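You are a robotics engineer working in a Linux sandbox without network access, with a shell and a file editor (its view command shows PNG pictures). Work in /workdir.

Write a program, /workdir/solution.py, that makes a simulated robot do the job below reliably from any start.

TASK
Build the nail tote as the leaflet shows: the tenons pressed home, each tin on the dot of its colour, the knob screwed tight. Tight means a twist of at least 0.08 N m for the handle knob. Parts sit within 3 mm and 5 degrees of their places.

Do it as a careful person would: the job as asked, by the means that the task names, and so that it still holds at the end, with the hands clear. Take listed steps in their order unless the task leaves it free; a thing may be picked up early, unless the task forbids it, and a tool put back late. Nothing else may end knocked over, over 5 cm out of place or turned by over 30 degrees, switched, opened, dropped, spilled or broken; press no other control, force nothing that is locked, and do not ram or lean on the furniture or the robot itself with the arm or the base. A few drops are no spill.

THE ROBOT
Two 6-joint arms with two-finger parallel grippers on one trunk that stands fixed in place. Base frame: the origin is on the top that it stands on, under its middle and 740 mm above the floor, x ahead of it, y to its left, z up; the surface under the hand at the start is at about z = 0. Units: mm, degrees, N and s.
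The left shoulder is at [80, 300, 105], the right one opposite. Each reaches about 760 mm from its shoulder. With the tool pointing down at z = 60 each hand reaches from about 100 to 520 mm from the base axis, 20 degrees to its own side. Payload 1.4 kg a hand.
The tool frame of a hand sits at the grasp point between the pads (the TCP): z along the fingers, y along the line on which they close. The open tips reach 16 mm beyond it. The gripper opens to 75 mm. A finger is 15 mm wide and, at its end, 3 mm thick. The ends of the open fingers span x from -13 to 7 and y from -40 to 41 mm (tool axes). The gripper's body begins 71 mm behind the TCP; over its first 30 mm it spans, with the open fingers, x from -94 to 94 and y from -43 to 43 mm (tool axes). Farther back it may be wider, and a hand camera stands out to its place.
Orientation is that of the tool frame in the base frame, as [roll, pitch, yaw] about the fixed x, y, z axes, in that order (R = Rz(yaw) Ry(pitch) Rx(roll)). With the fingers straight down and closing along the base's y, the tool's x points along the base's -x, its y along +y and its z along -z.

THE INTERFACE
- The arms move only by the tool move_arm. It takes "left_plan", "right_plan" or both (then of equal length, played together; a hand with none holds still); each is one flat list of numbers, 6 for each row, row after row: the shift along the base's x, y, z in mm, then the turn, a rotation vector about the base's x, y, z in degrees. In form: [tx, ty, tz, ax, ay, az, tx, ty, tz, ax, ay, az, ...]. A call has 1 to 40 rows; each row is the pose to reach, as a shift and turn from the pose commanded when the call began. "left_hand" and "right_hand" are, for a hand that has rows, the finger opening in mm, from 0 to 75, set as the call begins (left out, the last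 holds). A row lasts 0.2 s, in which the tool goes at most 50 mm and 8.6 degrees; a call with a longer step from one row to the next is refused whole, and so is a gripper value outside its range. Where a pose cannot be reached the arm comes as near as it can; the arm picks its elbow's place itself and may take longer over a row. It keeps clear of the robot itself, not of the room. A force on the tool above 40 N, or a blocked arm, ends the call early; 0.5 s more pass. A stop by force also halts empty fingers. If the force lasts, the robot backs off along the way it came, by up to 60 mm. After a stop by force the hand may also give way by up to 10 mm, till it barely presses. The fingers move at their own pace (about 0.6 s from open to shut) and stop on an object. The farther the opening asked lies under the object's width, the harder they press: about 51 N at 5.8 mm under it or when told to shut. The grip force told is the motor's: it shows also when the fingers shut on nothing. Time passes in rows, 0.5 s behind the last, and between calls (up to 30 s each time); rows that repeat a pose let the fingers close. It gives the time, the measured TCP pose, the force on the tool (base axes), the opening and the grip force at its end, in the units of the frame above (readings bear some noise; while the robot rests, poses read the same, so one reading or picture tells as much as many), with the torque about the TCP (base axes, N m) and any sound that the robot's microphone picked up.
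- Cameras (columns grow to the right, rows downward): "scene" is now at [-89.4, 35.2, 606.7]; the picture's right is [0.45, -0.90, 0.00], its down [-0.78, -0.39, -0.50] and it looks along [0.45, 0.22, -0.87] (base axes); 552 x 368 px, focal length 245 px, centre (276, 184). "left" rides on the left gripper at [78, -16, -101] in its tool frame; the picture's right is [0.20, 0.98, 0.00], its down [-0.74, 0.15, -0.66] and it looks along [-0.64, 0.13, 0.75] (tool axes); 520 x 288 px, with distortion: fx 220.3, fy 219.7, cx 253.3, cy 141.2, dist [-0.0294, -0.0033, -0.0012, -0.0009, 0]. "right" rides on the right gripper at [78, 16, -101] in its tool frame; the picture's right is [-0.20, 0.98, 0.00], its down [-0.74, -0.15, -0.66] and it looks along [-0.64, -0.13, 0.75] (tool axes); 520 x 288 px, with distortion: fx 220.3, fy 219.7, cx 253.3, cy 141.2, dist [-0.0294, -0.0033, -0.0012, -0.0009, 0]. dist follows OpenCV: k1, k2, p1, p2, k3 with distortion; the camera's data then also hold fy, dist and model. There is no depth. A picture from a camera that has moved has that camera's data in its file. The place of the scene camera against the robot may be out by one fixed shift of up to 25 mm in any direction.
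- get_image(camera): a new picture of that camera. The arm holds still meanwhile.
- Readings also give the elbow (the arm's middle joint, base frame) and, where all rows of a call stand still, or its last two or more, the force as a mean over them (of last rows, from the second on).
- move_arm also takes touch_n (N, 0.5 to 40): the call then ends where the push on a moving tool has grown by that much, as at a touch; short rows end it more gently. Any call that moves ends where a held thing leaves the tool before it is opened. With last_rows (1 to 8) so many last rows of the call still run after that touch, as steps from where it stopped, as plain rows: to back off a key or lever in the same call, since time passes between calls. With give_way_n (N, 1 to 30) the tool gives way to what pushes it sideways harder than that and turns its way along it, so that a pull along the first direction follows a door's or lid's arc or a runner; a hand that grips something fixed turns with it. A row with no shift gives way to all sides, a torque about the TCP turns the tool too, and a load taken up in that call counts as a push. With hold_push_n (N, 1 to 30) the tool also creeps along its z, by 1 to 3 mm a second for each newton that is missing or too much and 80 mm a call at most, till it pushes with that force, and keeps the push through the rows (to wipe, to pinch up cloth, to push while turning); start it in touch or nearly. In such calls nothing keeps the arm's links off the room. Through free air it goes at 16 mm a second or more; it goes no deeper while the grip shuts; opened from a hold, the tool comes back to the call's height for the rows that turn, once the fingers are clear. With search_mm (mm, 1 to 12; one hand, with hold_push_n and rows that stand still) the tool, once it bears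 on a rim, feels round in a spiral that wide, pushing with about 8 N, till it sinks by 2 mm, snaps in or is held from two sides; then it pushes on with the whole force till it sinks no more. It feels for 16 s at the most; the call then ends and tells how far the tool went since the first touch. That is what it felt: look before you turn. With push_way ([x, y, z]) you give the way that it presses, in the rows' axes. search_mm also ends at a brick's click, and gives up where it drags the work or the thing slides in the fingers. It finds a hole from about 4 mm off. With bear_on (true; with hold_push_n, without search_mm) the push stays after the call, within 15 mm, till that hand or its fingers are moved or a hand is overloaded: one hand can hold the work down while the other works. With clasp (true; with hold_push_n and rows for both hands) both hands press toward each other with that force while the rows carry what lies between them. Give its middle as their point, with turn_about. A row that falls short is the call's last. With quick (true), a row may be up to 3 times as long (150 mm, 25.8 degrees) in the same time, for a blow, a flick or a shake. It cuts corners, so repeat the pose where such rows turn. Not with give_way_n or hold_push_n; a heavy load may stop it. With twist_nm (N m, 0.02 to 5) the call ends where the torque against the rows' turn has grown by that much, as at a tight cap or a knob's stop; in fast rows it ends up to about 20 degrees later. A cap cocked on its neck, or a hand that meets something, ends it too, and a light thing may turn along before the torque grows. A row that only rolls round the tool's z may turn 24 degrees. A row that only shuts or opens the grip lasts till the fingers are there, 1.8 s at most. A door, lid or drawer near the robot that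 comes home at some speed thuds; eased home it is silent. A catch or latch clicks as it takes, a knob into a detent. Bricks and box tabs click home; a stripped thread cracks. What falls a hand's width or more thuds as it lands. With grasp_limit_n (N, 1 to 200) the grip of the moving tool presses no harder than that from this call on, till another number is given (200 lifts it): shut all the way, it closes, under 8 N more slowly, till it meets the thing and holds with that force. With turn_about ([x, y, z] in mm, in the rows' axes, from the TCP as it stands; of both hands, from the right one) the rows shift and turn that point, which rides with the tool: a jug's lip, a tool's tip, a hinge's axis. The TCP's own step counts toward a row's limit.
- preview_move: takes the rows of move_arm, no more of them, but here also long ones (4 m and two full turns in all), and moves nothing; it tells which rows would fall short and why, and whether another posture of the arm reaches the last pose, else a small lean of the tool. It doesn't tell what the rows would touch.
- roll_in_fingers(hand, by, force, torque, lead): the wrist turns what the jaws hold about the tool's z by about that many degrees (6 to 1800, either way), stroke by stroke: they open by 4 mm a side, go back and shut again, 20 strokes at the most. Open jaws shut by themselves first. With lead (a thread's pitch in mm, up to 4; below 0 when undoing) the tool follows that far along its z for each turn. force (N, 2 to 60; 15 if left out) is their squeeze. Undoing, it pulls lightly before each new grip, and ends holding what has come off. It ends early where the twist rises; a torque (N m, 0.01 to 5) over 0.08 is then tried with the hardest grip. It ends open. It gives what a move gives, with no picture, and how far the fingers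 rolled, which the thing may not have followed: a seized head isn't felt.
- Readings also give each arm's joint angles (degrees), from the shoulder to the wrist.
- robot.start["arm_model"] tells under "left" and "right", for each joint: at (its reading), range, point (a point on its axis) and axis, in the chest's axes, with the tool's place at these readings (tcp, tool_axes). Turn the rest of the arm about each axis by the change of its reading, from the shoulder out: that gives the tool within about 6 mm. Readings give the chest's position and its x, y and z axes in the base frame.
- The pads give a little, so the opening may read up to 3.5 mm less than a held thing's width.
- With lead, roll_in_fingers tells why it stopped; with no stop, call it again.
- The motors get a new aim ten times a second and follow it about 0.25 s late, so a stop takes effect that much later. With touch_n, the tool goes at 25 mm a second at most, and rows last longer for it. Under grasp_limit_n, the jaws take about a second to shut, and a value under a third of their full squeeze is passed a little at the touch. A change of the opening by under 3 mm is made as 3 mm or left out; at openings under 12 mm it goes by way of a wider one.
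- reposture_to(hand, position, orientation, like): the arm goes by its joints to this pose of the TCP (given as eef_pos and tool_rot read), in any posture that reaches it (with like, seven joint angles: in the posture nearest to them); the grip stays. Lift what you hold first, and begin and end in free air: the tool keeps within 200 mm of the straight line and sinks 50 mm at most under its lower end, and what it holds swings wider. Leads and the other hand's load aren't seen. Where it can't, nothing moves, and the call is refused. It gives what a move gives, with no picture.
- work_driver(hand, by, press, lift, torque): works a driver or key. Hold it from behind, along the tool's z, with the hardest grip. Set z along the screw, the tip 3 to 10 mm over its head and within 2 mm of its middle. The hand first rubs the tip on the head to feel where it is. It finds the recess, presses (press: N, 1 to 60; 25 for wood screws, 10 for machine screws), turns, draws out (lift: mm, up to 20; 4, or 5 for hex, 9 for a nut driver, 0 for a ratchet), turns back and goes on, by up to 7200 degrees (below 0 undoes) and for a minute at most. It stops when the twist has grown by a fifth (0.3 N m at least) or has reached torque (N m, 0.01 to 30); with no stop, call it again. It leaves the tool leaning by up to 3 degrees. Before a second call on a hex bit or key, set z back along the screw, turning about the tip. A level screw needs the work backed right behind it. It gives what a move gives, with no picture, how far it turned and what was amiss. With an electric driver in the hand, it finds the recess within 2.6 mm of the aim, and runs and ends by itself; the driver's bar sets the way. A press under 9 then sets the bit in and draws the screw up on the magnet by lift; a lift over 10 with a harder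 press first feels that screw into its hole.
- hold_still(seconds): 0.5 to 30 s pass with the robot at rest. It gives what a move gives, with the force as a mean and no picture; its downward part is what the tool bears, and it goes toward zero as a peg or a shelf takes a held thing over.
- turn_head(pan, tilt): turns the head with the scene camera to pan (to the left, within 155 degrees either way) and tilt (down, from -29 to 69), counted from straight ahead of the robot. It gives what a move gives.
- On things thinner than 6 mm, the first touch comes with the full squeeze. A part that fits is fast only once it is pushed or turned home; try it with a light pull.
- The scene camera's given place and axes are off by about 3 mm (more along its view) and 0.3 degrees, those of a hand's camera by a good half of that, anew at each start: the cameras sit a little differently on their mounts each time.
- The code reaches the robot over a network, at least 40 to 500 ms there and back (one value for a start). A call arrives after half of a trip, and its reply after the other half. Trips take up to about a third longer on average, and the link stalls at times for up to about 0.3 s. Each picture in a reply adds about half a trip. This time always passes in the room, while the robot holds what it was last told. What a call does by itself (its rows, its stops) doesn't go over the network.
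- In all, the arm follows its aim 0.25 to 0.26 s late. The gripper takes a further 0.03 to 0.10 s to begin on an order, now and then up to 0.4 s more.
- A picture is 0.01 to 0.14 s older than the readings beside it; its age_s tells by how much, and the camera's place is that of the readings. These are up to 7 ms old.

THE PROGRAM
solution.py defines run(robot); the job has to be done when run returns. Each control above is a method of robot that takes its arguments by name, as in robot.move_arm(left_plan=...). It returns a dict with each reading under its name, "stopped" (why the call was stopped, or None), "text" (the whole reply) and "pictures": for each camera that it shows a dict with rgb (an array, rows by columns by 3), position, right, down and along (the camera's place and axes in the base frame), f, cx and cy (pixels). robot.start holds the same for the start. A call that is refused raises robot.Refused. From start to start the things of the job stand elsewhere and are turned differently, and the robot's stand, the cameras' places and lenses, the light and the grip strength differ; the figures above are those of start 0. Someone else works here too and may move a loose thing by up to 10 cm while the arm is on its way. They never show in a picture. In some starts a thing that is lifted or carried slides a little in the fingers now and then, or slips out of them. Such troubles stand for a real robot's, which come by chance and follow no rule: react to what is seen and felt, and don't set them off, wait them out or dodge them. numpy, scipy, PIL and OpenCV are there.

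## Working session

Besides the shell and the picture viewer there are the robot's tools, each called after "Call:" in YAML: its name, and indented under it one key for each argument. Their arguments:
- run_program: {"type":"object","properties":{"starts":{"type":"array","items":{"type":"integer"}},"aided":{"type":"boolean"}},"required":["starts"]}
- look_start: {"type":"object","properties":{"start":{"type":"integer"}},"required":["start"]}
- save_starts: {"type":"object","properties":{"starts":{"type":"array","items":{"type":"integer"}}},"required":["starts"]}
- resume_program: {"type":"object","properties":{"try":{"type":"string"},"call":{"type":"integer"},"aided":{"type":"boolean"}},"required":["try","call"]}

Start 0 reads:
clock: 0.0
left_eef_pos: [397.4, 293.8, 117.8]
left_tool_rot: [-179.2, -0.7, -179.7]
left_ft_force: [0.5, 0.0, 0.3]
left_ft_torque: [0.02, -0.01, 0.0]
left_gripper_width: 74.9
left_grip_force: 0.0
left_joint angles: [0.6, 25.2, 0.0, 75.5, 80.0, 89.2, 0.8]
left_elbow: [192.9, 299.1, 344.0]
right_eef_pos: [397.2, -293.7, 124.9]
right_tool_rot: [179.3, -0.6, 179.6]
right_ft_force: [-0.2, 0.0, -0.1]
right_ft_torque: [0.01, -0.01, -0.02]
right_gripper_width: 74.9
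right_grip_force: 0.0
right_joint angles: [0.6, 25.1, 0.0, 73.9, 81.5, 89.2, 1.0]
right_elbow: [192.1, -299.0, 344.0]
chest position: [-0.2, 0.0, 105.0]
chest axes: [[1.0, 0.0, 0.0], [0.0, 1.0, 0.0], [0.0, 0.0, 1.0]]
head pan, tilt: [26.5, 60.2]
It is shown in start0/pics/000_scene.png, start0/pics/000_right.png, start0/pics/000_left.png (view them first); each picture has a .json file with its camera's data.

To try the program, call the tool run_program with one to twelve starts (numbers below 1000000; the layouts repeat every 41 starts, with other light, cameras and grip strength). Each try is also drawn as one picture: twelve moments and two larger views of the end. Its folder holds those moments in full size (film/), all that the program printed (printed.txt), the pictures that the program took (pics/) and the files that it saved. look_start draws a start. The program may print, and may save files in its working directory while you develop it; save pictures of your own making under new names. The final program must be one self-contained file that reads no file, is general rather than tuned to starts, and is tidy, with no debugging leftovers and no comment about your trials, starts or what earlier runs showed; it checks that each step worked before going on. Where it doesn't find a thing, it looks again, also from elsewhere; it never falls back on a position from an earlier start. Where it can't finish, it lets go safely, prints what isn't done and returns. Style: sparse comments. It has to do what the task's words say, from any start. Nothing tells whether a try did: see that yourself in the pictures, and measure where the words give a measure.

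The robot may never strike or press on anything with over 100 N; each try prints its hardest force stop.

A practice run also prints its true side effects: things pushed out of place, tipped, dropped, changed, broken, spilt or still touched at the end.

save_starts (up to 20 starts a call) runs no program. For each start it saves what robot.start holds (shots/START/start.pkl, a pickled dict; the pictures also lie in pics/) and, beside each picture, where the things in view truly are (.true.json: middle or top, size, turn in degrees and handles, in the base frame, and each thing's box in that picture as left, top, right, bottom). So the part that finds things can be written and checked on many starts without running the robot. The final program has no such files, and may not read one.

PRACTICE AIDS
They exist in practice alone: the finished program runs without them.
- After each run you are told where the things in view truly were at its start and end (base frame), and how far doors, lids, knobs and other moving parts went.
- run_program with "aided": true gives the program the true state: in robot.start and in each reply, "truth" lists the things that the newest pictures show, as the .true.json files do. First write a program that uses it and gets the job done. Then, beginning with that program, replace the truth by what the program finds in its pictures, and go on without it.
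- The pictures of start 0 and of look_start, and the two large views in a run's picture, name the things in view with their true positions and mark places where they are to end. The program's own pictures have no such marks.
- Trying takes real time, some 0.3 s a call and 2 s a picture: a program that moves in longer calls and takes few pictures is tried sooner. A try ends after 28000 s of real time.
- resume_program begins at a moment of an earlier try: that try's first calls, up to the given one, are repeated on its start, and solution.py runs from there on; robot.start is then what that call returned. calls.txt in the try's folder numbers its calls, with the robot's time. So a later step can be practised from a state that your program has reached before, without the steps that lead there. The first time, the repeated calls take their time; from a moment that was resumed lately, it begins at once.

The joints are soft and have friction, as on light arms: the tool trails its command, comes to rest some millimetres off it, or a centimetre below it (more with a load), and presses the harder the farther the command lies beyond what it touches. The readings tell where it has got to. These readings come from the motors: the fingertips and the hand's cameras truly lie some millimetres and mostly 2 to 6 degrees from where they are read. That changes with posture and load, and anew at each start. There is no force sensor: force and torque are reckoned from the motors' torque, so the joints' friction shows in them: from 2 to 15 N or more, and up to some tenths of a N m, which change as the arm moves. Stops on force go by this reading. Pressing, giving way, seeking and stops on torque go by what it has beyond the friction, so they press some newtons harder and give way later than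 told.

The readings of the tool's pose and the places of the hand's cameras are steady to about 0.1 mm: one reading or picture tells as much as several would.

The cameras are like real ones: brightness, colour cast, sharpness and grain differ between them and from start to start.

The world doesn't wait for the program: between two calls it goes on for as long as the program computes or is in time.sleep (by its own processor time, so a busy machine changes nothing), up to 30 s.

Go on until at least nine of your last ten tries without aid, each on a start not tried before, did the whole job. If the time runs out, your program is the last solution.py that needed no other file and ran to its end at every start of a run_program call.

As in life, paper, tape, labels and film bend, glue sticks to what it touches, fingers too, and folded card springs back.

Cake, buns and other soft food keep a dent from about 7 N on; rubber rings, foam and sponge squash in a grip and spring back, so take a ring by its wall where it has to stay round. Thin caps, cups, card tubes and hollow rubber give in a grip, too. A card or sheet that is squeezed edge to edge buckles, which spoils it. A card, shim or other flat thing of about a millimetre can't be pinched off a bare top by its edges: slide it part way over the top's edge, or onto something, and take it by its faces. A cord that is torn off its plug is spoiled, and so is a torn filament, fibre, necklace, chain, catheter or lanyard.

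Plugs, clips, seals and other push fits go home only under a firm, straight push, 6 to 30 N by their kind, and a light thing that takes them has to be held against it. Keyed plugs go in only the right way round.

```bash
cd /workdir; ls -laR . | head -50; cat start0/pics/*.json; nproc; free -g; python3 -c "import cv2, scipy, numpy; print(cv2.__version__, scipy.__version__, numpy.__version__)"; pip list 2>/dev/null
```

```text
.:
total 16
drwxr-xr-x  4 agent agent 4096 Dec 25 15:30 .
drwxr-xr-x 22 root  root  4096 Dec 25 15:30 ..
drwxr-xr-x  2 agent agent 4096 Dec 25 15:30 pics
drwxr-xr-x  3 agent agent 4096 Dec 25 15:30 start0

./pics:
total 8
drwxr-xr-x 2 agent agent 4096 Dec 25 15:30 .
drwxr-xr-x 4 agent agent 4096 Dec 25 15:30 ..

./start0:
total 12
drwxr-xr-x 3 agent agent 4096 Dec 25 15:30 .
drwxr-xr-x 4 agent agent 4096 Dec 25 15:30 ..
drwxr-xr-x 2 agent agent 4096 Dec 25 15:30 pics

./start0/pics:
total 788
drwxr-xr-x 2 agent agent   4096 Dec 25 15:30 .
drwxr-xr-x 3 agent agent   4096 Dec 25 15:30 ..
-rw-r--r-- 1 agent agent    273 Jan  1  1970 000_left.json
-rw-r--r-- 1 agent agent 230707 Jan  1  1970 000_left.png
-rw-r--r-- 1 agent agent    277 Jan  1  1970 000_right.json
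-rw-r--r-- 1 agent agent 195246 Jan  1  1970 000_right.png
-rw-r--r-- 1 agent agent    192 Jan  1  1970 000_scene.json
-rw-r--r-- 1 agent agent 355040 Jan  1  1970 000_scene.png
{"position": [320.7, 279.2, 219.0], "right": [-0.2073, 0.9782, -0.0118], "down": [0.7459, 0.1658, 0.6451], "along": [0.633, 0.125, -0.764], "f": 220.3, "cx": 253.3, "cy": 141.2, "fy": 219.7, "dist": [-0.0294, -0.0033, -0.0012, -0.0009, 0], "model": "radial", "age_s": 0.02}{"position": [320.2, -278.3, 227.5], "right": [0.2103, 0.9776, 0.0101], "down": [0.7434, -0.1666, 0.6478], "along": [0.635, -0.1287, -0.7618], "f": 220.3, "cx": 253.3, "cy": 141.2, "fy": 219.7, "dist": [-0.0294, -0.0033, -0.0012, -0.0009, 0], "model": "radial", "age_s": 0.032}{"position": [-89.4, 35.2, 606.7], "right": [0.446, -0.895, 0.0], "down": [-0.7763, -0.3869, -0.4976], "along": [0.4454, 0.2219, -0.8674], "f": 245.0, "cx": 276.0, "cy": 184.0, "age_s": 0.016}2
               total        used        free      shared  buff/cache   available
Mem:               3           0           3           0           0           3
Swap:              0           0           0
4.12.0 1.16.1 2.3.5
```

View /workdir/start0/pics/000_scene.png

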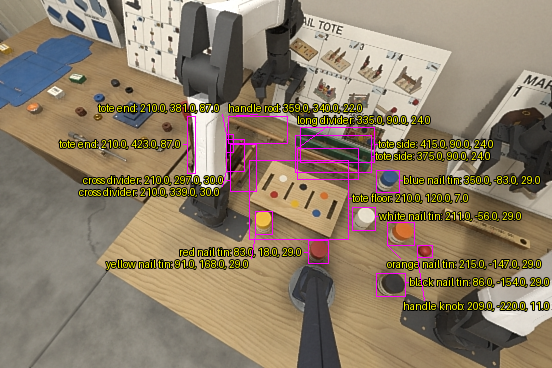

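View /workdir/start0/pics/000_left.png

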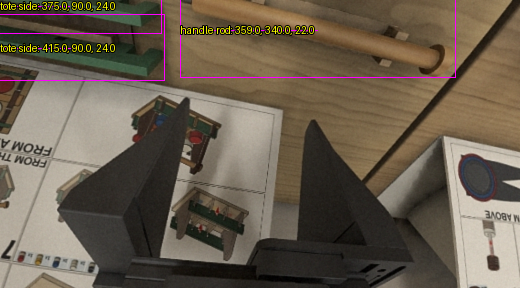

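View /workdir/start0/pics/000_right.png

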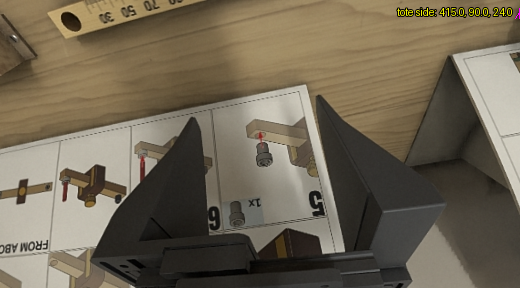

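Call:
save_starts:
  starts: [0,1,2,3,4,5,6,7,8,9,10,11,12,13,14,15,16,17,18,19]

```text
shots/0: start.pkl, pics/000_scene.true.json, pics/000_right.true.json, pics/000_left.true.json
shots/1: start.pkl, pics/000_scene.true.json, pics/000_right.true.json, pics/000_left.true.json
shots/2: start.pkl, pics/000_scene.true.json, pics/000_right.true.json, pics/000_left.true.json
shots/3: start.pkl, pics/000_scene.true.json, pics/000_right.true.json, pics/000_left.true.json
shots/4: start.pkl, pics/000_scene.true.json, pics/000_right.true.json, pics/000_left.true.json
shots/5: start.pkl, pics/000_scene.true.json, pics/000_right.true.json, pics/000_left.true.json
shots/6: start.pkl, pics/000_scene.true.json, pics/000_right.true.json, pics/000_left.true.json
shots/7: start.pkl, pics/000_scene.true.json, pics/000_right.true.json, pics/000_left.true.json
shots/8: start.pkl, pics/000_scene.true.json, pics/000_right.true.json, pics/000_left.true.json
shots/9: start.pkl, pics/000_scene.true.json, pics/000_right.true.json, pics/000_left.true.json
shots/10: start.pkl, pics/000_scene.true.json, pics/000_right.true.json, pics/000_left.true.json
shots/11: start.pkl, pics/000_scene.true.json, pics/000_right.true.json, pics/000_left.true.json
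shots/12: start.pkl, pics/000_scene.true.json, pics/000_right.true.json, pics/000_left.true.json
shots/13: start.pkl, pics/000_scene.true.json, pics/000_right.true.json, pics/000_left.true.json
shots/14: start.pkl, pics/000_scene.true.json, pics/000_right.true.json, pics/000_left.true.json
shots/15: start.pkl, pics/000_scene.true.json, pics/000_right.true.json, pics/000_left.true.json
shots/16: start.pkl, pics/000_scene.true.json, pics/000_right.true.json, pics/000_left.true.json
shots/17: start.pkl, pics/000_scene.true.json, pics/000_right.true.json, pics/000_left.true.json
shots/18: start.pkl, pics/000_scene.true.json, pics/000_right.true.json, pics/000_left.true.json
shots/19: start.pkl, pics/000_scene.true.json, pics/000_right.true.json, pics/000_left.true.json
```

Call:
look_start:
  start: 1

```text
clock: 0.0
left_eef_pos: [396.9, 293.1, 113.5]
left_tool_rot: [-179.3, -0.6, -179.6]
left_ft_force: [-0.5, -0.3, -0.2]
left_ft_torque: [-0.01, -0.03, 0.04]
left_gripper_width: 75.1
left_grip_force: 0.1
left_joint angles: [0.7, 24.9, 0.0, 76.8, 78.8, 89.3, 1.1]
left_elbow: [190.9, 298.0, 344.0]
right_eef_pos: [397.7, -293.4, 121.6]
right_tool_rot: [179.3, -1.2, 179.8]
right_ft_force: [0.2, 0.3, 0.1]
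right_ft_torque: [-0.01, 0.03, 0.0]
right_gripper_width: 75.1
right_grip_force: 0.0
right_joint angles: [0.6, 25.8, 0.0, 73.8, 81.6, 89.3, 0.8]
right_elbow: [195.0, -299.0, 343.2]
chest position: [-0.2, -0.1, 105.0]
chest axes: [[1.0, 0.0, 0.0], [0.0, 1.0, 0.0], [0.0, 0.0, 1.0]]
head pan, tilt: [7.8, 60.4]
pictures: runs/002_start1/pics/000_scene.png, runs/002_start1/pics/000_right.png, runs/002_start1/pics/000_left.png
```

```bash
cd /workdir; ls -R shots/0 runs; cat shots/0/pics/000_scene.true.json; echo; python3 -c "
import pickle
d=pickle.load(open('shots/0/start.pkl','rb'))
for k,v in d.items():
    if k=='pictures':
        for c,p in v.items(): print(c,{a:(b if a!='rgb' else b.shape) for a,b in p.items()})
    else: print(k,':',v)
"
```

```text
runs:
002_start1

runs/002_start1:
pics

runs/002_start1/pics:
000_left.json
000_left.png
000_right.json
000_right.png
000_scene.json
000_scene.png

shots/0:
pics
start.pkl

shots/0/pics:
000_left.json
000_left.png
000_left.true.json
000_right.json
000_right.png
000_right.true.json
000_scene.json
000_scene.png
000_scene.true.json
{"time_s": 0.0, "things": [{"name": "tote floor", "centre": [210.0, 120.0, 7.0], "size": [236.0, 150.0, 14.0], "yaw": -90.0, "tilt": 0, "foot_top_z": [0.0, 14.0], "box": [249, 160, 348, 239]}, {"name": "long divider", "centre": [335.0, 90.0, 24.0], "size": [178.0, 8.0, 40.0], "yaw": -90.0, "tilt": 0, "foot_top_z": [4.0, 44.0], "box": [297, 148, 358, 179]}, {"name": "tote side", "centre": [375.0, 90.0, 24.0], "size": [230.0, 8.0, 40.0], "yaw": -90.0, "tilt": 0, "foot_top_z": [4.0, 44.0], "box": [295, 135, 371, 172]}, {"name": "tote side", "centre": [415.0, 90.0, 24.0], "size": [230.0, 8.0, 40.0], "yaw": -90.0, "tilt": 0, "foot_top_z": [4.0, 44.0], "box": [300, 127, 374, 162]}, {"name": "red nail tin",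 "centre": [83.0, 18.0, 29.0], "size": [41.0, 41.0, 58.0], "yaw": 103.0, "tilt": 0, "foot_top_z": [0.0, 58.0], "box": [308, 240, 328, 263]}, {"name": "yellow nail tin", "centre": [91.0, 168.0, 29.0], "size": [41.0, 41.0, 58.0], "yaw": -138.0, "tilt": 0, "foot_top_z": [0.0, 58.0], "box": [255, 211, 272, 234]}, {"name": "blue nail tin", "centre": [350.0, -83.0, 29.0], "size": [41.0, 41.0, 58.0], "yaw": 155.0, "tilt": 0, "foot_top_z": [0.0, 58.0], "box": [376, 170, 399, 192]}, {"name": "white nail tin", "centre": [211.0, -56.0, 29.0], "size": [41.0, 41.0, 58.0], "yaw": 26.0, "tilt": 0, "foot_top_z": [0.0, 58.0], "box": [352, 207, 375, 230]}, {"name": "black nail tin", "centre": [86.0, -154.0, 29.0], "size": [41.0, 41.0, 58.0], "yaw": -18.0, "tilt": 0, "foot_top_z": [0.0, 58.0], "box": [376, 273, 405, 296]}, {"name": "orange nail tin", "centre": [215.0, -147.0, 29.0], "size": [41.0, 41.0, 58.0], "yaw": 33.0, "tilt": 0, "foot_top_z": [0.0, 58.0], "box": [387, 222, 414, 245]}, {"name": "handle rod", "centre": [359.0, 340.0, 22.0], "size": [26.0, 26.0, 226.0], "yaw": 0.0, "tilt": 90, "foot_top_z": [8.0, 36.0], "box": [228, 116, 287, 143]}, {"name": "cross divider", "centre": [210.0, 297.0, 30.0], "size": [8.0, 144.0, 52.0], "yaw": -90.0, "tilt": 0, "foot_top_z": [4.0, 56.0], "box": [230, 144, 256, 191]}, {"name": "cross divider", "centre": [210.0, 339.0, 30.0], "size": [8.0, 144.0, 52.0], "yaw": -90.0, "tilt": 0, "foot_top_z": [4.0, 56.0], "box": [226, 139, 244, 171]}, {"name": "tote end", "centre": [210.0, 381.0, 87.0], "size": [12.0, 144.0, 166.0], "yaw": -90.0, "tilt": 0, "foot_top_z": [4.0, 170.0], "box": [226, 134, 233, 152]}, {"name": "tote end", "centre": [210.0, 423.0, 87.0], "size": [12.0, 144.0, 166.0], "yaw": -90.0, "tilt": 0, "foot_top_z": [4.0, 170.0], "box": [187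, 116, 195, 173]}, {"name": "handle knob", "centre": [209.0, -220.0, 11.0], "size": [28.0, 28.0, 22.0], "yaw": -140.0, "tilt": 0, "foot_top_z": [0.0, 22.0], "box": [417, 245, 432, 257]}]}
stopped : None
text : clock: 0.0
left_eef_pos: [397.4, 293.8, 117.8]
left_tool_rot: [-179.2, -0.7, -179.7]
left_ft_force: [0.5, 0.0, 0.3]
left_ft_torque: [0.02, -0.01, 0.0]
left_gripper_width: 74.9
left_grip_force: 0.0
left_joint angles: [0.6, 25.2, 0.0, 75.5, 80.0, 89.2, 0.8]
left_elbow: [192.9, 299.1, 344.0]
right_eef_pos: [397.2, -293.7, 124.9]
right_tool_rot: [179.3, -0.6, 179.6]
right_ft_force: [-0.2, 0.0, -0.1]
right_ft_torque: [0.01, -0.01, -0.02]
right_gripper_width: 74.9
right_grip_force: 0.0
right_joint angles: [0.6, 25.1, 0.0, 73.9, 81.5, 89.2, 1.0]
right_elbow: [192.1, -299.0, 344.0]
chest position: [-0.2, 0.0, 105.0]
chest axes: [[1.0, 0.0, 0.0], [0.0, 1.0, 0.0], [0.0, 0.0, 1.0]]
head pan, tilt: [26.5, 60.2]
clock : 0.0
left_eef_pos : [397.4, 293.8, 117.8]
left_tool_rot : [-179.2, -0.7, -179.7]
left_ft_force : [0.5, 0.0, 0.3]
left_ft_torque : [0.02, -0.01, 0.0]
left_gripper_width : 74.9
left_grip_force : 0.0
left_joint angles : [0.6, 25.2, 0.0, 75.5, 80.0, 89.2, 0.8]
left_elbow : [192.9, 299.1, 344.0]
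right_eef_pos : [397.2, -293.7, 124.9]
right_tool_rot : [179.3, -0.6, 179.6]
right_ft_force : [-0.2, 0.0, -0.1]
right_ft_torque : [0.01, -0.01, -0.02]
right_gripper_width : 74.9
right_grip_force : 0.0
right_joint angles : [0.6, 25.1, 0.0, 73.9, 81.5, 89.2, 1.0]
right_elbow : [192.1, -299.0, 344.0]
chest position : [-0.2, 0.0, 105.0]
chest axes : [[1.0, 0.0, 0.0], [0.0, 1.0, 0.0], [0.0, 0.0, 1.0]]
head pan, tilt : [26.5, 60.2]
scene {'position': array([-89.4,  35.2, 606.7]), 'right': array([ 0.446, -0.895,  0.   ]), 'down': array([-0.7763, -0.3869, -0.4976]), 'along': array([ 0.4454,  0.2219, -0.8674]), 'f': 245.0, 'cx': 276.0, 'cy': 184.0, 'age_s': 0.016, 'rgb': (368, 552, 3)}
right {'position': array([ 320.2, -278.3,  227.5]), 'right': array([0.2103, 0.9776, 0.0101]), 'down': array([ 0.7434, -0.1666,  0.6478]), 'along': array([ 0.635 , -0.1287, -0.7618]), 'f': 220.3, 'cx': 253.3, 'cy': 141.2, 'fy': 219.7, 'dist': array([-0.0294, -0.0033, -0.0012, -0.0009,  0.    ]), 'model': 'radial', 'age_s': 0.032, 'rgb': (288, 520, 3)}
left {'position': array([320.7, 279.2, 219. ]), 'right': array([-0.2073,  0.9782, -0.0118]), 'down': array([0.7459, 0.1658, 0.6451]), 'along': array([ 0.633,  0.125, -0.764]), 'f': 220.3, 'cx': 253.3, 'cy': 141.2, 'fy': 219.7, 'dist': array([-0.0294, -0.0033, -0.0012, -0.0009,  0.    ]), 'model': 'radial', 'age_s': 0.02, 'rgb': (288, 520, 3)}
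arm_model : {'left': {'at': [0.58, 25.24, 0.0, 75.47, 80.01, 89.21, 0.85], 'range': [[-148.0, 173.0], [-88.0, 118.0], [0.0, 0.0], [2.0, 175.0], [-88.0, 88.0], [2.0, 178.0], [-118.0, 118.0]], 'point': [[60.0, 300.0, -40.9], [80.0, 299.8, 0.0], [80.0, 299.8, 0.0], [192.6, 298.6, 238.8], [444.4, 296.1, 252.3], [483.0, 295.7, 177.8], [443.0, 295.6, 143.0]], 'axis': [[0.0, 0.0, -1.0], [0.0101, 1.0, 0.0], [0.0, 0.0, 0.0], [0.0101, 1.0, 0.0], [0.0101, 1.0, 0.0], [0.9999, -0.0101, -0.0126], [0.0127, 0.0137, 0.9998]], 'slides': [False, False, False, False, False, False, False], 'tcp': [397.4, 293.6, 12.6], 'tool_axes': [[-0.9999, -0.0047, 0.0128], [-0.0048, 0.9999, -0.0136], [-0.0127, -0.0137, -0.9998]]}, 'right': {'at': [0.57, 25.13, 0.0, 73.87, 81.55, 89.24, 0.96], 'range': [[-148.0, 173.0], [-88.0, 118.0], [0.0, 0.0], [2.0, 175.0], [-88.0, 88.0], [2.0, 178.0], [-118.0, 118.0]], 'point': [[60.0, -300.0, -40.9], [80.0, -299.8, 0.0], [80.0, -299.8, 0.0], [192.1, -298.7, 239.0], [443.5, -296.2, 260.0], [482.3, -295.8, 185.6], [442.4, -295.8, 150.7]], 'axis': [[0.0, 0.0, 1.0], [-0.0099, 1.0, 0.0], [0.0, 0.0, 0.0], [-0.0099, 1.0, 0.0], [-0.0099, 1.0, 0.0], [-0.9999, -0.0099, 0.0096], [-0.0097, 0.0131, -0.9999]], 'slides': [False, False, False, False, False, False, False], 'tcp': [397.2, -293.7, 20.1], 'tool_axes': [[-0.9999, 0.0069, 0.0098], [0.007, 0.9999, 0.0131], [-0.0097, 0.0131, -0.9999]]}}
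```

View /workdir/runs/002_start1/pics/000_scene.png

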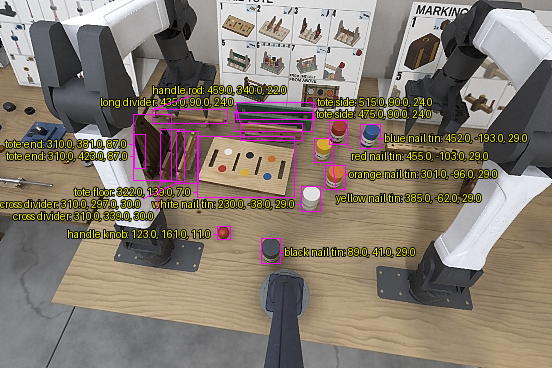

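Call:
save_starts:
  starts: [20,21,22,23,24,25,26,27,28,29]

```text
shots/20: start.pkl, pics/000_scene.true.json, pics/000_right.true.json, pics/000_left.true.json
shots/21: start.pkl, pics/000_scene.true.json, pics/000_right.true.json, pics/000_left.true.json
shots/22: start.pkl, pics/000_scene.true.json, pics/000_right.true.json, pics/000_left.true.json
shots/23: start.pkl, pics/000_scene.true.json, pics/000_right.true.json, pics/000_left.true.json
shots/24: start.pkl, pics/000_scene.true.json, pics/000_right.true.json, pics/000_left.true.json
shots/25: start.pkl, pics/000_scene.true.json, pics/000_right.true.json, pics/000_left.true.json
shots/26: start.pkl, pics/000_scene.true.json, pics/000_right.true.json, pics/000_left.true.json
shots/27: start.pkl, pics/000_scene.true.json, pics/000_right.true.json, pics/000_left.true.json
shots/28: start.pkl, pics/000_scene.true.json, pics/000_right.true.json, pics/000_left.true.json
shots/29: start.pkl, pics/000_scene.true.json, pics/000_right.true.json, pics/000_left.true.json
```

```bash
cd /workdir; python3 -c "
import json,pickle
for s in range(20):
    t=json.load(open(f'shots/{s}/pics/000_scene.true.json'))
    d=pickle.load(open(f'shots/{s}/start.pkl','rb'))
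    print(s,d['head pan, tilt'],d['pictures']['scene']['position'],d['pictures']['scene']['f'], d['chest position'], d['left_eef_pos'])
    print('   ','; '.join(f\"{x['name'].replace(' nail tin','').replace('tote ','')} {x['centre'][0]:.0f},{x['centre'][1]:.0f} {x['yaw']:.0f}\" for x in t['things']))
"
python3 -c "
from PIL import Image
im=Image.open('shots/1/pics/000_scene.png'); im.crop((120,0,420,260)).resize((1500,1300),Image.LANCZOS).save('/tmp/a.png')
"
```

```text
0 [26.5, 60.2] [-89.4  35.2 606.7] 245.0 [-0.2, 0.0, 105.0] [397.4, 293.8, 117.8]
    floor 210,120 -90; long divider 335,90 -90; side 375,90 -90; side 415,90 -90; red 83,18 103; yellow 91,168 -138; blue 350,-83 155; white 211,-56 26; black 86,-154 -18; orange 215,-147 33; handle rod 359,340 0; cross divider 210,297 -90; cross divider 210,339 -90; end 210,381 -90; end 210,423 -90; handle knob 209,-220 -140
1 [7.8, 60.4] [-82.2  10.7 606.3] 265.4 [-0.2, -0.1, 105.0] [396.9, 293.1, 113.5]
    floor 322,139 -94; long divider 435,90 -90; side 475,90 -90; side 515,90 -90; red 455,-103 -8; yellow 385,-62 -77; blue 452,-193 137; white 230,-38 -170; black 89,41 -95; orange 301,-96 -174; handle rod 459,340 0; cross divider 310,297 -90; cross divider 310,339 -90; end 310,381 -90; end 310,423 -90; handle knob 123,161 96
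2 [16.4, 55.3] [-77.4  24.3 613.7] 227.0 [-0.1, -0.1, 105.0] [397.8, 294.0, 115.3]
    floor 207,190 -88; long divider 335,140 -90; side 375,140 -90; side 415,140 -90; red 87,1 -127; yellow 280,9 114; blue 196,-186 -138; white 200,-28 61; black 398,-127 -50; orange 320,-151 -135; handle rod 359,390 0; cross divider 210,347 -90; cross divider 210,389 -90; end 210,431 -90; end 210,473 -90; handle knob 206,34 -82
3 [7.9, 57.8] [-78.3  11.3 610. ] 251.9 [0.1, -0.1, 105.0] [398.1, 293.7, 128.5]
    floor 260,70 -90; long divider 385,40 -90; side 425,40 -90; side 465,40 -90; red 400,-234 117; yellow 264,-120 79; blue 329,-109 -79; white 126,-45 -54; black 329,-195 174; orange 171,-226 -164; handle rod 409,290 0; cross divider 260,247 -90; cross divider 260,289 -90; end 260,331 -90; end 260,373 -90; handle knob 134,156 -103
4 [15.5, 64.0] [-89.8  19.5 601.6] 248.7 [0.1, 0.2, 105.0] [397.2, 293.8, 114.1]
    floor 213,55 -17; long divider 435,40 -90; side 475,40 -90; side 515,40 -90; red 384,156 2; yellow 404,-141 -38; blue 537,-195 -147; white 231,-214 -125; black 441,-213 -58; orange 306,-213 -165; handle rod 459,290 0; cross divider 310,247 -90; cross divider 310,289 -90; end 310,331 -90; end 310,373 -90; handle knob 233,-95 145
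5 [4.1, 62.5] [-84.9   5.4 603.5] 265.4 [-0.2, -0.0, 105.0] [398.9, 294.2, 120.0]
    floor 316,14 -88; long divider 435,-10 -90; side 475,-10 -90; side 515,-10 -90; red 256,-164 81; yellow 252,-256 -34; blue 482,-299 15; white 127,42 -35; black 177,-294 -16; orange 72,-110 24; handle rod 459,240 0; cross divider 310,197 -90; cross divider 310,239 -90; end 310,281 -90; end 310,323 -90; handle knob 396,-200 -128
6 [18.6, 64.2] [-91.2  23.1 601.4] 217.8 [0.2, 0.1, 105.0] [398.0, 293.6, 112.5]
    floor 324,159 -91; long divider 435,140 -90; side 475,140 -90; side 515,140 -90; red 250,-69 -103; yellow 115,12 138; blue 139,-145 -64; white 37,127 -107; black 376,-67 180; orange 577,-92 -95; handle rod 459,390 0; cross divider 310,347 -90; cross divider 310,389 -90; end 310,431 -90; end 310,473 -90; handle knob 398,-127 86
7 [20.4, 54.7] [-78.7  30.3 614.6] 223.7 [-0.1, -0.1, 104.9] [397.3, 292.5, 117.8]
    floor 257,167 -112; long divider 435,140 -90; side 475,140 -90; side 515,140 -90; red 403,-86 139; yellow 290,-99 53; blue 533,-122 138; white 378,-15 -71; black 280,-181 -35; orange 64,97 101; handle rod 459,390 0; cross divider 310,347 -90; cross divider 310,389 -90; end 310,431 -90; end 310,473 -90; handle knob 186,-11 -20
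8 [20.2, 52.1] [-75.1  31.1 618.7] 230.2 [0.0, -0.1, 105.1] [396.9, 294.3, 114.5]
    floor 254,69 -33; long divider 435,40 -90; side 475,40 -90; side 515,40 -90; red 428,-101 -159; yellow 410,-202 -135; blue 487,-245 69; white 344,-103 173; black 235,-154 135; orange 157,-191 163; handle rod 459,290 0; cross divider 310,247 -90; cross divider 310,289 -90; end 310,331 -90; end 310,373 -90; handle knob 343,-214 -75
9 [20.3, 60.2] [-86.1  27.4 606.7] 221.0 [-0.1, -0.0, 105.2] [396.0, 293.2, 113.8]
    floor 255,212 176; long divider 435,140 -90; side 475,140 -90; side 515,140 -90; red 322,13 -73; yellow 212,55 -165; blue 121,58 -111; white 490,-157 117; black 374,-199 -70; orange 363,-95 -61; handle rod 459,390 0; cross divider 310,347 -90; cross divider 310,389 -90; end 310,431 -90; end 310,473 -90; handle knob 412,13 34
10 [10.7, 56.8] [-77.6  15.6 611.4] 262.7 [0.0, -0.0, 105.0] [397.5, 293.4, 112.0]
    floor 249,142 -85; long divider 385,90 -90; side 425,90 -90; side 465,90 -90; red 258,-47 125; yellow 244,-268 -3; blue 92,-52 73; white 65,86 152; black 185,-103 152; orange 507,-154 71; handle rod 409,340 0; cross divider 260,297 -90; cross divider 260,339 -90; end 260,381 -90; end 260,423 -90; handle knob 108,155 28
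11 [14.7, 61.0] [-84.9  19.7 605.6] 206.8 [0.1, -0.0, 105.1] [397.5, 293.3, 114.2]
    floor 231,85 162; long divider 435,40 -90; side 475,40 -90; side 515,40 -90; red 165,-297 -9; yellow 285,-174 75; blue 508,-272 -4; white 133,-94 163; black 323,-322 -169; orange 454,-184 -98; handle rod 459,290 0; cross divider 310,247 -90; cross divider 310,289 -90; end 310,331 -90; end 310,373 -90; handle knob 207,-66 -53
12 [20.5, 55.5] [-79.6  30.  613.4] 279.8 [-0.0, 0.1, 104.9] [398.0, 293.2, 112.5]
    floor 265,190 -95; long divider 385,140 -90; side 425,140 -90; side 465,140 -90; red 115,105 -55; yellow 144,-6 -180; blue 138,-185 -21; white 300,11 128; black 398,-80 -52; orange 210,-34 148; handle rod 409,390 0; cross divider 260,347 -90; cross divider 260,389 -90; end 260,431 -90; end 260,473 -90; handle knob 221,-144 59
13 [-2.8, 55.6] [-74.5  -4.2 613.3] 224.4 [0.0, -0.0, 105.1] [397.0, 299.2, 110.9]
    floor 220,87 147; long divider 435,40 -90; side 475,40 -90; side 515,40 -90; red 466,-166 -66; yellow 189,-277 -87; blue 260,-268 75; white 488,-273 89; black 374,-230 36; orange 272,-185 -176; handle rod 459,290 0; cross divider 310,247 -90; cross divider 310,289 -90; end 310,331 -90; end 310,373 -90; handle knob 129,-113 157
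14 [10.7, 55.5] [-75.8  15.9 613.4] 264.8 [0.1, -0.1, 105.1] [397.3, 293.1, 112.3]
    floor 260,211 6; long divider 435,140 -90; side 475,140 -90; side 515,140 -90; red 75,108 -23; yellow 284,-37 132; blue 427,-101 -148; white 318,-111 77; black 415,7 19; orange 169,-103 179; handle rod 459,390 0; cross divider 310,347 -90; cross divider 310,389 -90; end 310,431 -90; end 310,473 -90; handle knob 315,-185 47
15 [19.5, 59.6] [-84.8  26.7 607.5] 251.4 [0.1, -0.0, 104.9] [188.5, 629.2, 119.6]
    floor 250,284 0; long divider 435,240 -90; side 475,240 -90; side 515,240 -90; red 316,128 -157; yellow 452,45 73; blue 378,-95 -174; white 74,66 57; black 237,120 49; orange 292,31 -64; handle rod 459,490 0; cross divider 310,447 -90; cross divider 310,489 -90; end 310,531 -90; end 310,573 -90; handle knob 11,190 -61
16 [20.9, 59.7] [-85.7  28.3 607.3] 276.8 [0.0, 0.1, 104.8] [397.9, 294.5, 112.5]
    floor 307,186 -98; long divider 435,140 -90; side 475,140 -90; side 515,140 -90; red 487,-111 -176; yellow 116,120 -34; blue 152,44 162; white 366,6 166; black 305,-61 -91; orange 188,-79 -27; handle rod 459,390 0; cross divider 310,347 -90; cross divider 310,389 -90; end 310,431 -90; end 310,473 -90; handle knob 140,-162 52
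17 [14.5, 55.4] [-76.8  21.5 613.5] 242.4 [-0.1, -0.0, 105.0] [398.1, 292.7, 120.5]
    floor 195,103 168; long divider 385,90 -90; side 425,90 -90; side 465,90 -90; red 240,-227 133; yellow 84,-62 150; blue 494,-159 -169; white 101,-181 -80; black 354,-51 119; orange 263,-141 90; handle rod 409,340 0; cross divider 260,297 -90; cross divider 260,339 -90; end 260,381 -90; end 260,423 -90; handle knob 397,-198 145
18 [23.0, 49.9] [-74.2  36.3 622.2] 234.7 [-0.1, -0.1, 104.9] [397.6, 293.2, 112.6]
    floor 264,201 -13; long divider 435,140 -90; side 475,140 -90; side 515,140 -90; red 440,-103 68; yellow 543,-94 -78; blue 128,30 -103; white 375,-46 0; black 221,-142 -108; orange 268,-30 -22; handle rod 459,390 0; cross divider 310,347 -90; cross divider 310,389 -90; end 310,431 -90; end 310,473 -90; handle knob 305,58 -49
19 [25.8, 65.7] [-96.9  30.5 599.5] 239.7 [-0.1, 0.1, 105.1] [396.6, 293.0, 113.4]
    floor 264,139 -96; long divider 385,140 -90; side 425,140 -90; side 465,140 -90; red 443,-23 -68; yellow 12,-95 -74; blue 214,-76 -52; white 411,-98 149; black 544,-87 78; orange 169,-146 -6; handle rod 409,390 0; cross divider 260,347 -90; cross divider 260,389 -90; end 260,431 -90; end 260,473 -90; handle knob 118,99 9
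```

View /tmp/a.png

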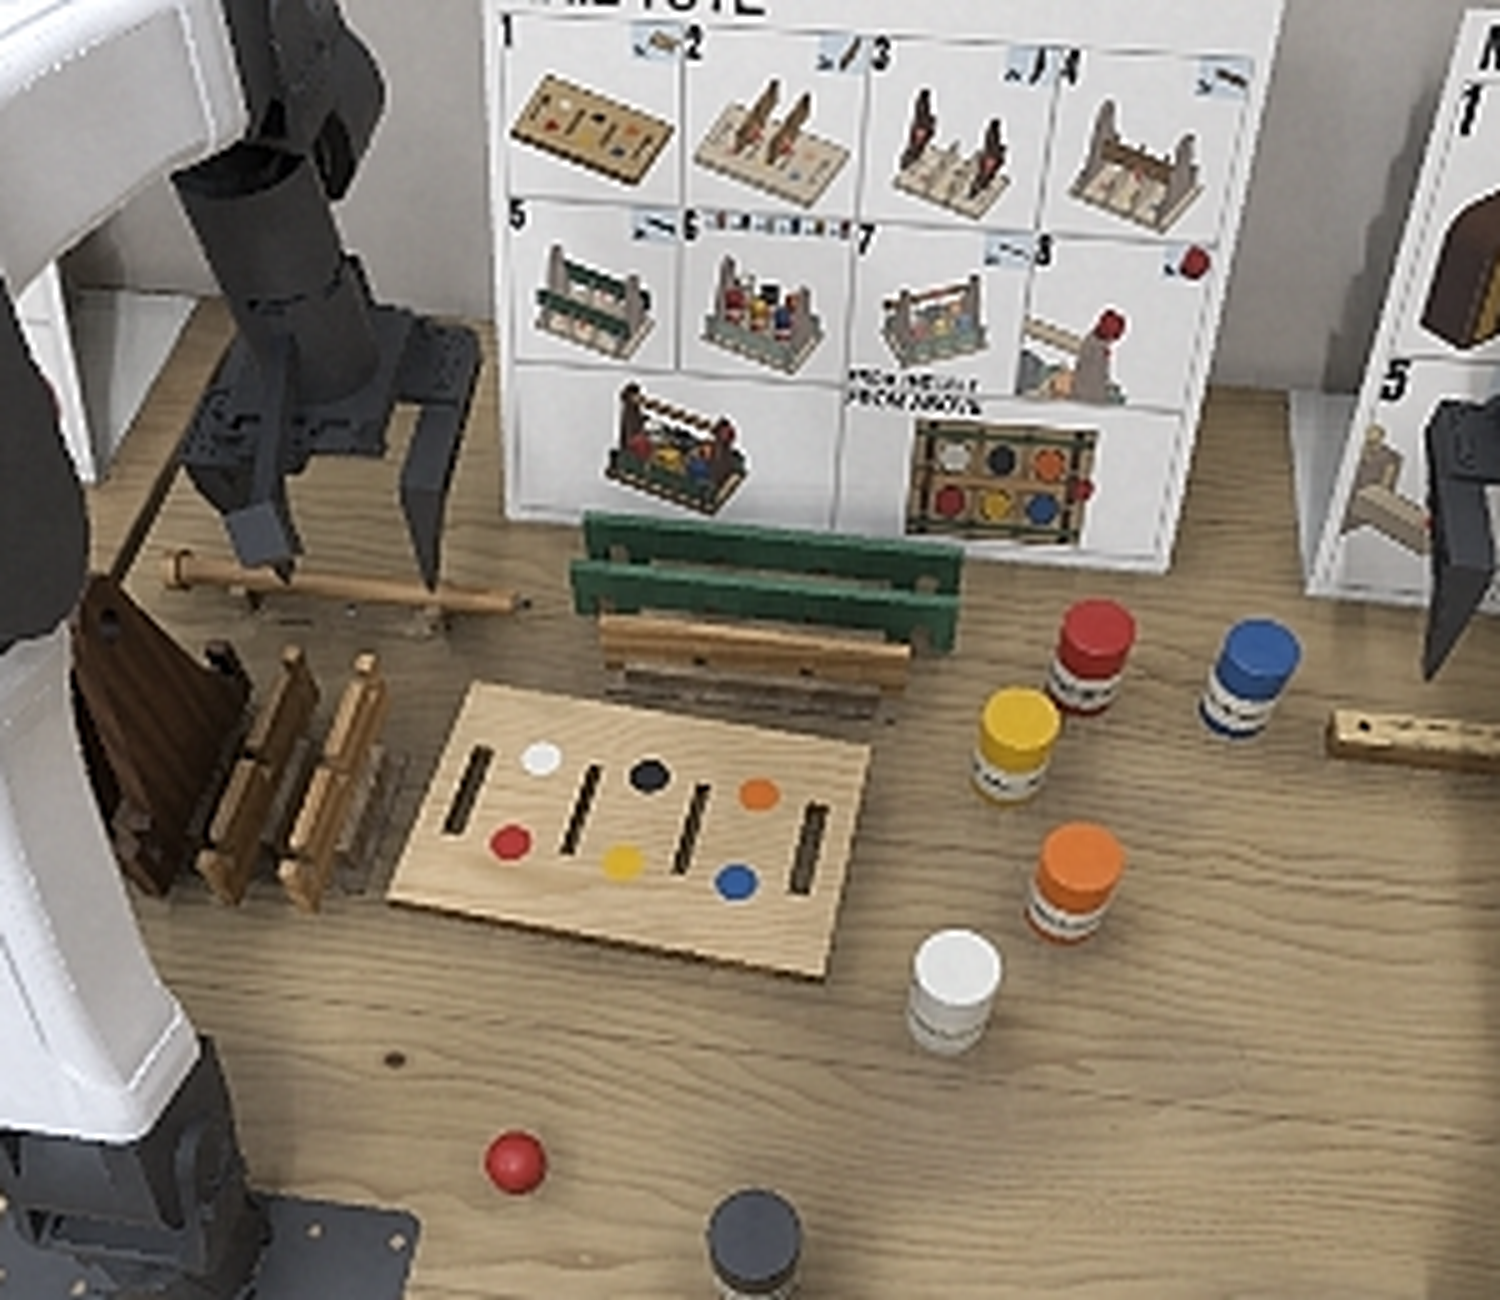

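```bash
cd /workdir; python3 -c "
import json,pickle
for s in range(20,30):
    t=json.load(open(f'shots/{s}/pics/000_scene.true.json'))
    d=pickle.load(open(f'shots/{s}/start.pkl','rb'))
    print(s,d['head pan, tilt'],d['pictures']['scene']['f'], d['left_eef_pos'], d['right_eef_pos'])
    print('   ','; '.join(f\"{x['name'].replace(' nail tin','').replace('tote ','')} {x['centre'][0]:.0f},{x['centre'][1]:.0f}\"+(f\" {x['yaw']:.0f}\" if 'floor' in x['name'] else '') for x in t['things']))
"
python3 -c "
from PIL import Image
S=[2,4,7,9,11,13,14,15,18]
M=Image.new('RGB',(552*3,368*3))
for i,s in enumerate(S):
    M.paste(Image.open(f'shots/{s}/pics/000_scene.png'),(552*(i%3),368*(i//3)))
M.save('/tmp/a.png')
"
```

```text
20 [4.2, 58.1] 218.7 [397.5, 293.4, 112.7] [398.4, -293.4, 120.6]
    floor 262,134 -94; long divider 385,90; side 425,90; side 465,90; red 194,-40; yellow 591,-152; blue 317,-49; white 413,-151; black 55,111; orange 4,-119; handle rod 409,340; cross divider 260,297; cross divider 260,339; end 260,381; end 260,423; handle knob 215,-217
21 [7.7, 63.9] 229.4 [397.3, 294.3, 121.4] [397.9, -293.3, 117.8]
    floor 274,71 -83; long divider 385,40; side 425,40; side 465,40; red 490,-231; yellow 112,71; blue 405,-179; white 181,-118; black 328,-128; orange 206,-199; handle rod 409,290; cross divider 260,247; cross divider 260,289; end 260,335; end 260,373; handle knob 139,-25
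22 [3.9, 61.1] 267.9 [306.7, 293.5, 130.0] [398.8, -293.6, 122.4]
    floor 194,54 13; long divider 385,-10; side 425,-10; side 465,-10; red 172,-235; yellow 305,-326; blue 477,-246; white 238,-132; black 375,-206; orange 135,-99; handle rod 409,240; cross divider 260,197; cross divider 260,239; end 260,281; end 260,323; handle knob 272,-206
23 [19.1, 53.5] 215.4 [394.3, 293.9, 115.0] [398.4, -294.1, 121.5]
    floor 253,123 -80; long divider 385,90; side 425,90; side 465,90; red 331,-175; yellow 89,155; blue 444,-234; white 120,18; black 279,-43; orange 333,-262; handle rod 409,340; cross divider 260,297; cross divider 260,339; end 260,381; end 260,423; handle knob 350,-41
24 [11.5, 67.5] 213.5 [397.6, 293.7, 120.2] [397.2, -292.7, 113.3]
    floor 179,100 3; long divider 385,40; side 425,40; side 465,40; red 508,-219; yellow 128,-63; blue 212,-47; white 319,-87; black 212,-287; orange 371,-164; handle rod 409,290; cross divider 260,247; cross divider 260,289; end 260,335; end 260,373; handle knob 140,-130
25 [21.8, 59.9] 238.3 [185.9, 628.6, 119.4] [397.9, -294.4, 121.3]
    floor 310,270 -90; long divider 435,240; side 475,240; side 515,240; red 466,75; yellow 160,348; blue 272,68; white 359,75; black 351,-89; orange 142,153; handle rod 459,490; cross divider 310,447; cross divider 310,489; end 310,531; end 310,573; handle knob 38,172
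26 [15.7, 57.7] 222.4 [397.9, 293.1, 113.3] [397.9, -293.7, 122.0]
    floor 312,145 -90; long divider 435,140; side 475,140; side 515,140; red 500,-93; yellow 337,-55; blue 169,-6; white 127,182; black 421,-23; orange 358,-140; handle rod 459,390; cross divider 310,347; cross divider 310,389; end 310,431; end 310,473; handle knob 241,-107
27 [27.2, 59.5] 214.1 [397.6, 293.2, 113.6] [397.9, -293.2, 122.5]
    floor 240,275 -94; long divider 435,240; side 475,240; side 515,240; red 502,-28; yellow 223,93; blue 435,10; white 370,107; black 76,107; orange 239,-44; handle rod 459,490; cross divider 310,447; cross divider 310,489; end 310,531; end 310,573; handle knob 409,-53
28 [2.1, 60.3] 232.9 [398.2, 294.2, 113.3] [398.2, -293.1, 122.5]
    floor 199,79 -163; long divider 435,40; side 475,40; side 515,40; red 331,-88; yellow 364,-329; blue 259,-110; white 304,-184; black 507,-250; orange 153,-266; handle rod 459,290; cross divider 310,247; cross divider 310,289; end 310,331; end 310,373; handle knob 79,-80
29 [21.0, 58.8] 243.6 [398.4, 293.0, 114.4] [398.3, -293.5, 122.3]
    floor 260,130 -99; long divider 385,90; side 425,90; side 465,90; red 338,-168; yellow 421,-143; blue 93,-71; white 300,-60; black 87,-158; orange 84,78; handle rod 409,340; cross divider 260,297; cross divider 260,339; end 260,381; end 260,423; handle knob 184,-54
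```

View /tmp/a.png

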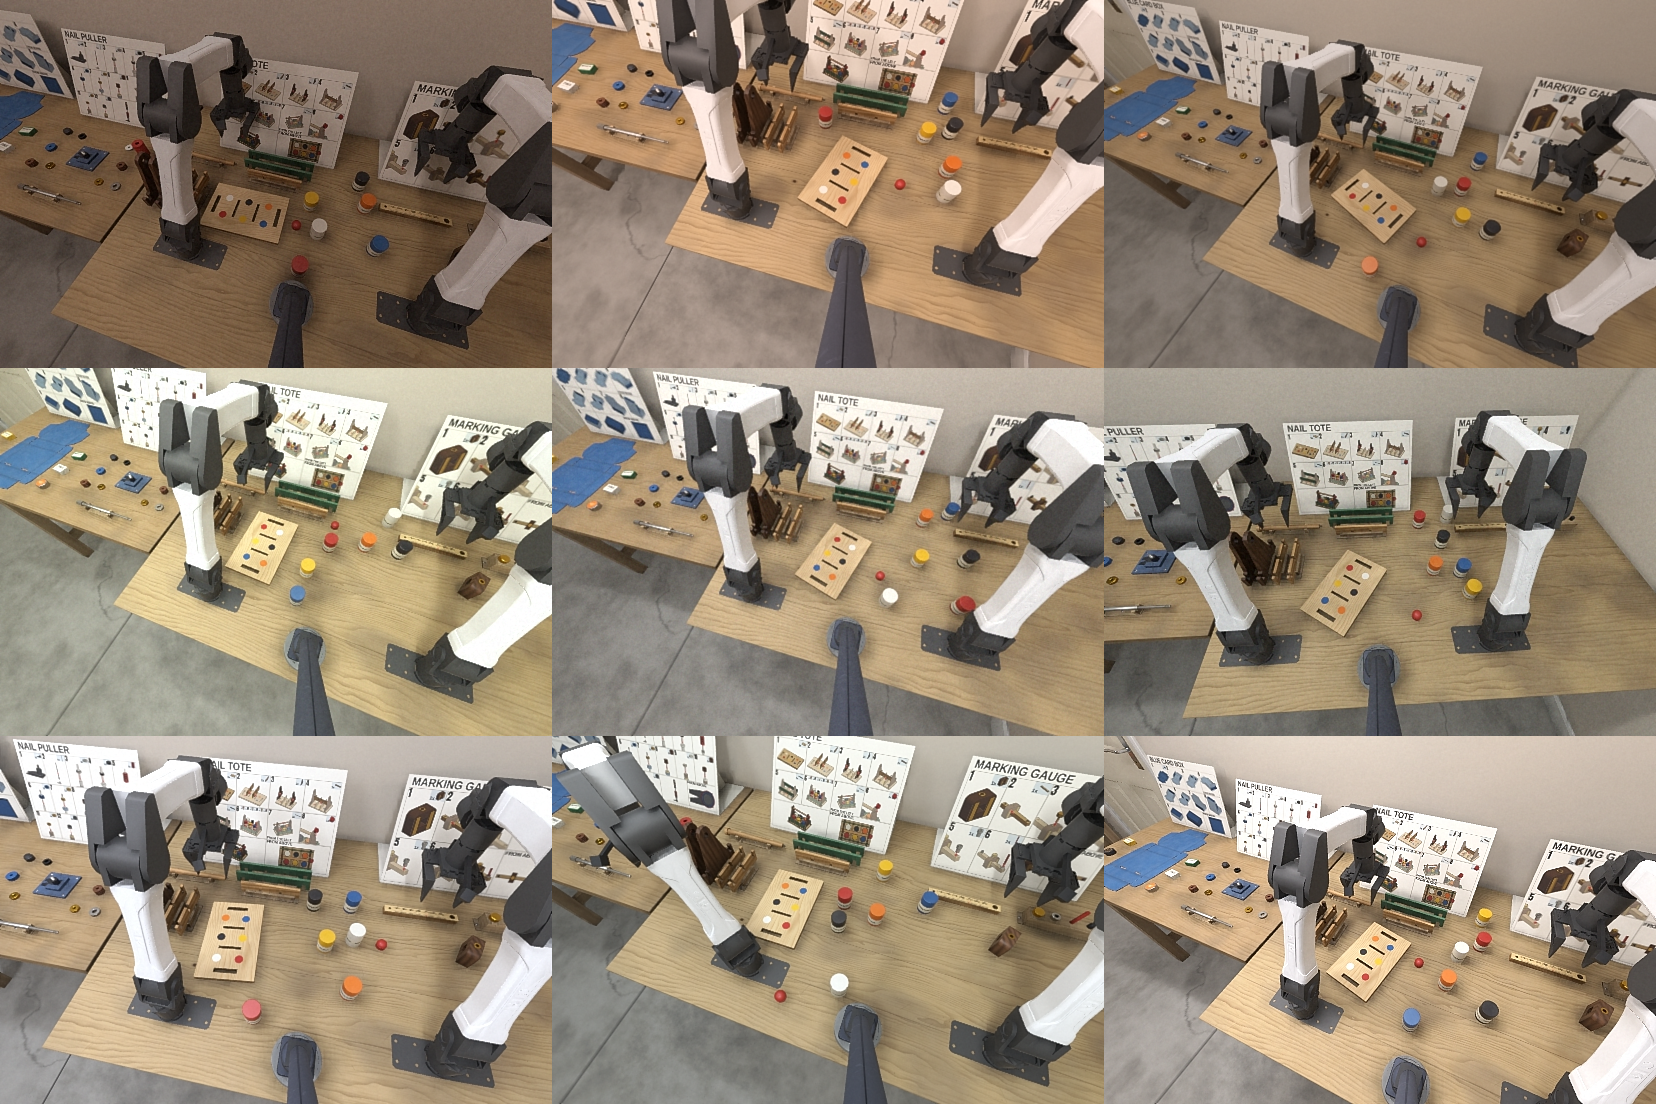

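```bash
mkdir -p /workdir/dev; cd /workdir/dev; cat > base0.py <<'EOF'
import numpy as np, pickle, json, time
from scipy.spatial.transform import Rotation as Rot
def rotv(v): return Rot.from_rotvec(np.radians(v)).as_matrix()
def vrot(R): return np.degrees(Rot.from_matrix(R).as_rotvec())
def rpy(a): return Rot.from_euler('xyz', a, degrees=True).as_matrix()
def torpy(R): return Rot.from_matrix(R).as_euler('xyz', degrees=True)
def Rz(a): return rotv([0,0,a])
def Ry(a): return rotv([0,a,0])
def Rx(a): return rotv([a,0,0])
DOWN=np.diag([-1.,1,-1])
LOG=[]
class H:
    def __init__(s,robot,name):
        s.r=robot; s.n=name; s.see(robot.start); s.cp=s.p.copy(); s.cR=s.R.copy()
    def see(s,d):
        s.d=d; s.p=np.array(d[s.n+'_eef_pos']); s.R=rpy(d[s.n+'_tool_rot']); s.q=np.array(d[s.n+'_joint angles'])
        LOG.append({k:v for k,v in d.items() if k!='pictures'})
    def go(s,p,R=None,step=40,astep=7,hand=None,rest=0,**kw):
        p=np.array(p,float); R=s.cR if R is None else R
        dp=p-s.cp; dr=vrot(R@s.cR.T)
        n=int(max(1,np.ceil(np.linalg.norm(dp)/step),np.ceil(np.linalg.norm(dr)/astep)))
        rows=[list(dp*(i+1)/n)+list(dr*(i+1)/n) for i in range(n)]
        rows+= [rows[-1]]*rest
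        a={s.n+'_plan':[float(x) for r in rows for x in r]}
        if hand is not None: a[s.n+'_hand']=hand
        d=s.r.move_arm(**a,**kw); s.see(d); s.cp=p; s.cR=R
        print(s.n,'cmd',p.round(1),'err',(s.p-p).round(1),'rerr',vrot(s.R@R.T).round(1),'F',d[s.n+'_ft_force'],'q',s.q,'w',d[s.n+'_gripper_width'],d['stopped'],list(d['pictures'].keys()) if d.get('pictures') else None)
        return d
    def pic(s,cam=None):
        d=s.r.get_image(camera=cam or s.n); return d
EOF
cat > ex1.py <<'EOF'
def run(robot):
    L=H(robot,'left'); R=H(robot,'right')
    print(robot.start['truth'])
    d=L.go([397,293,260],DOWN); print(d['text'])
    d=L.go([400,100,260],Ry(-30)@DOWN); 
    d=L.pic(); print(d['text'], d.keys())
    for p in ([520,170,330],[520,30,330],[510,170,230],[510,30,230],[480,100,150]):
        L.go(p,Ry(-35)@DOWN); L.pic()
    L.go([397,293,300],DOWN)
    L.go([200,600,300],Rz(60)@DOWN)
    d=robot.turn_head(pan=20,tilt=55); print(d['text'])
    L.pic('scene')
    pickle.dump(LOG,open('log.pkl','wb'))
EOF
cat base0.py ex1.py > ../solution.py
```

```text
(no output)
```

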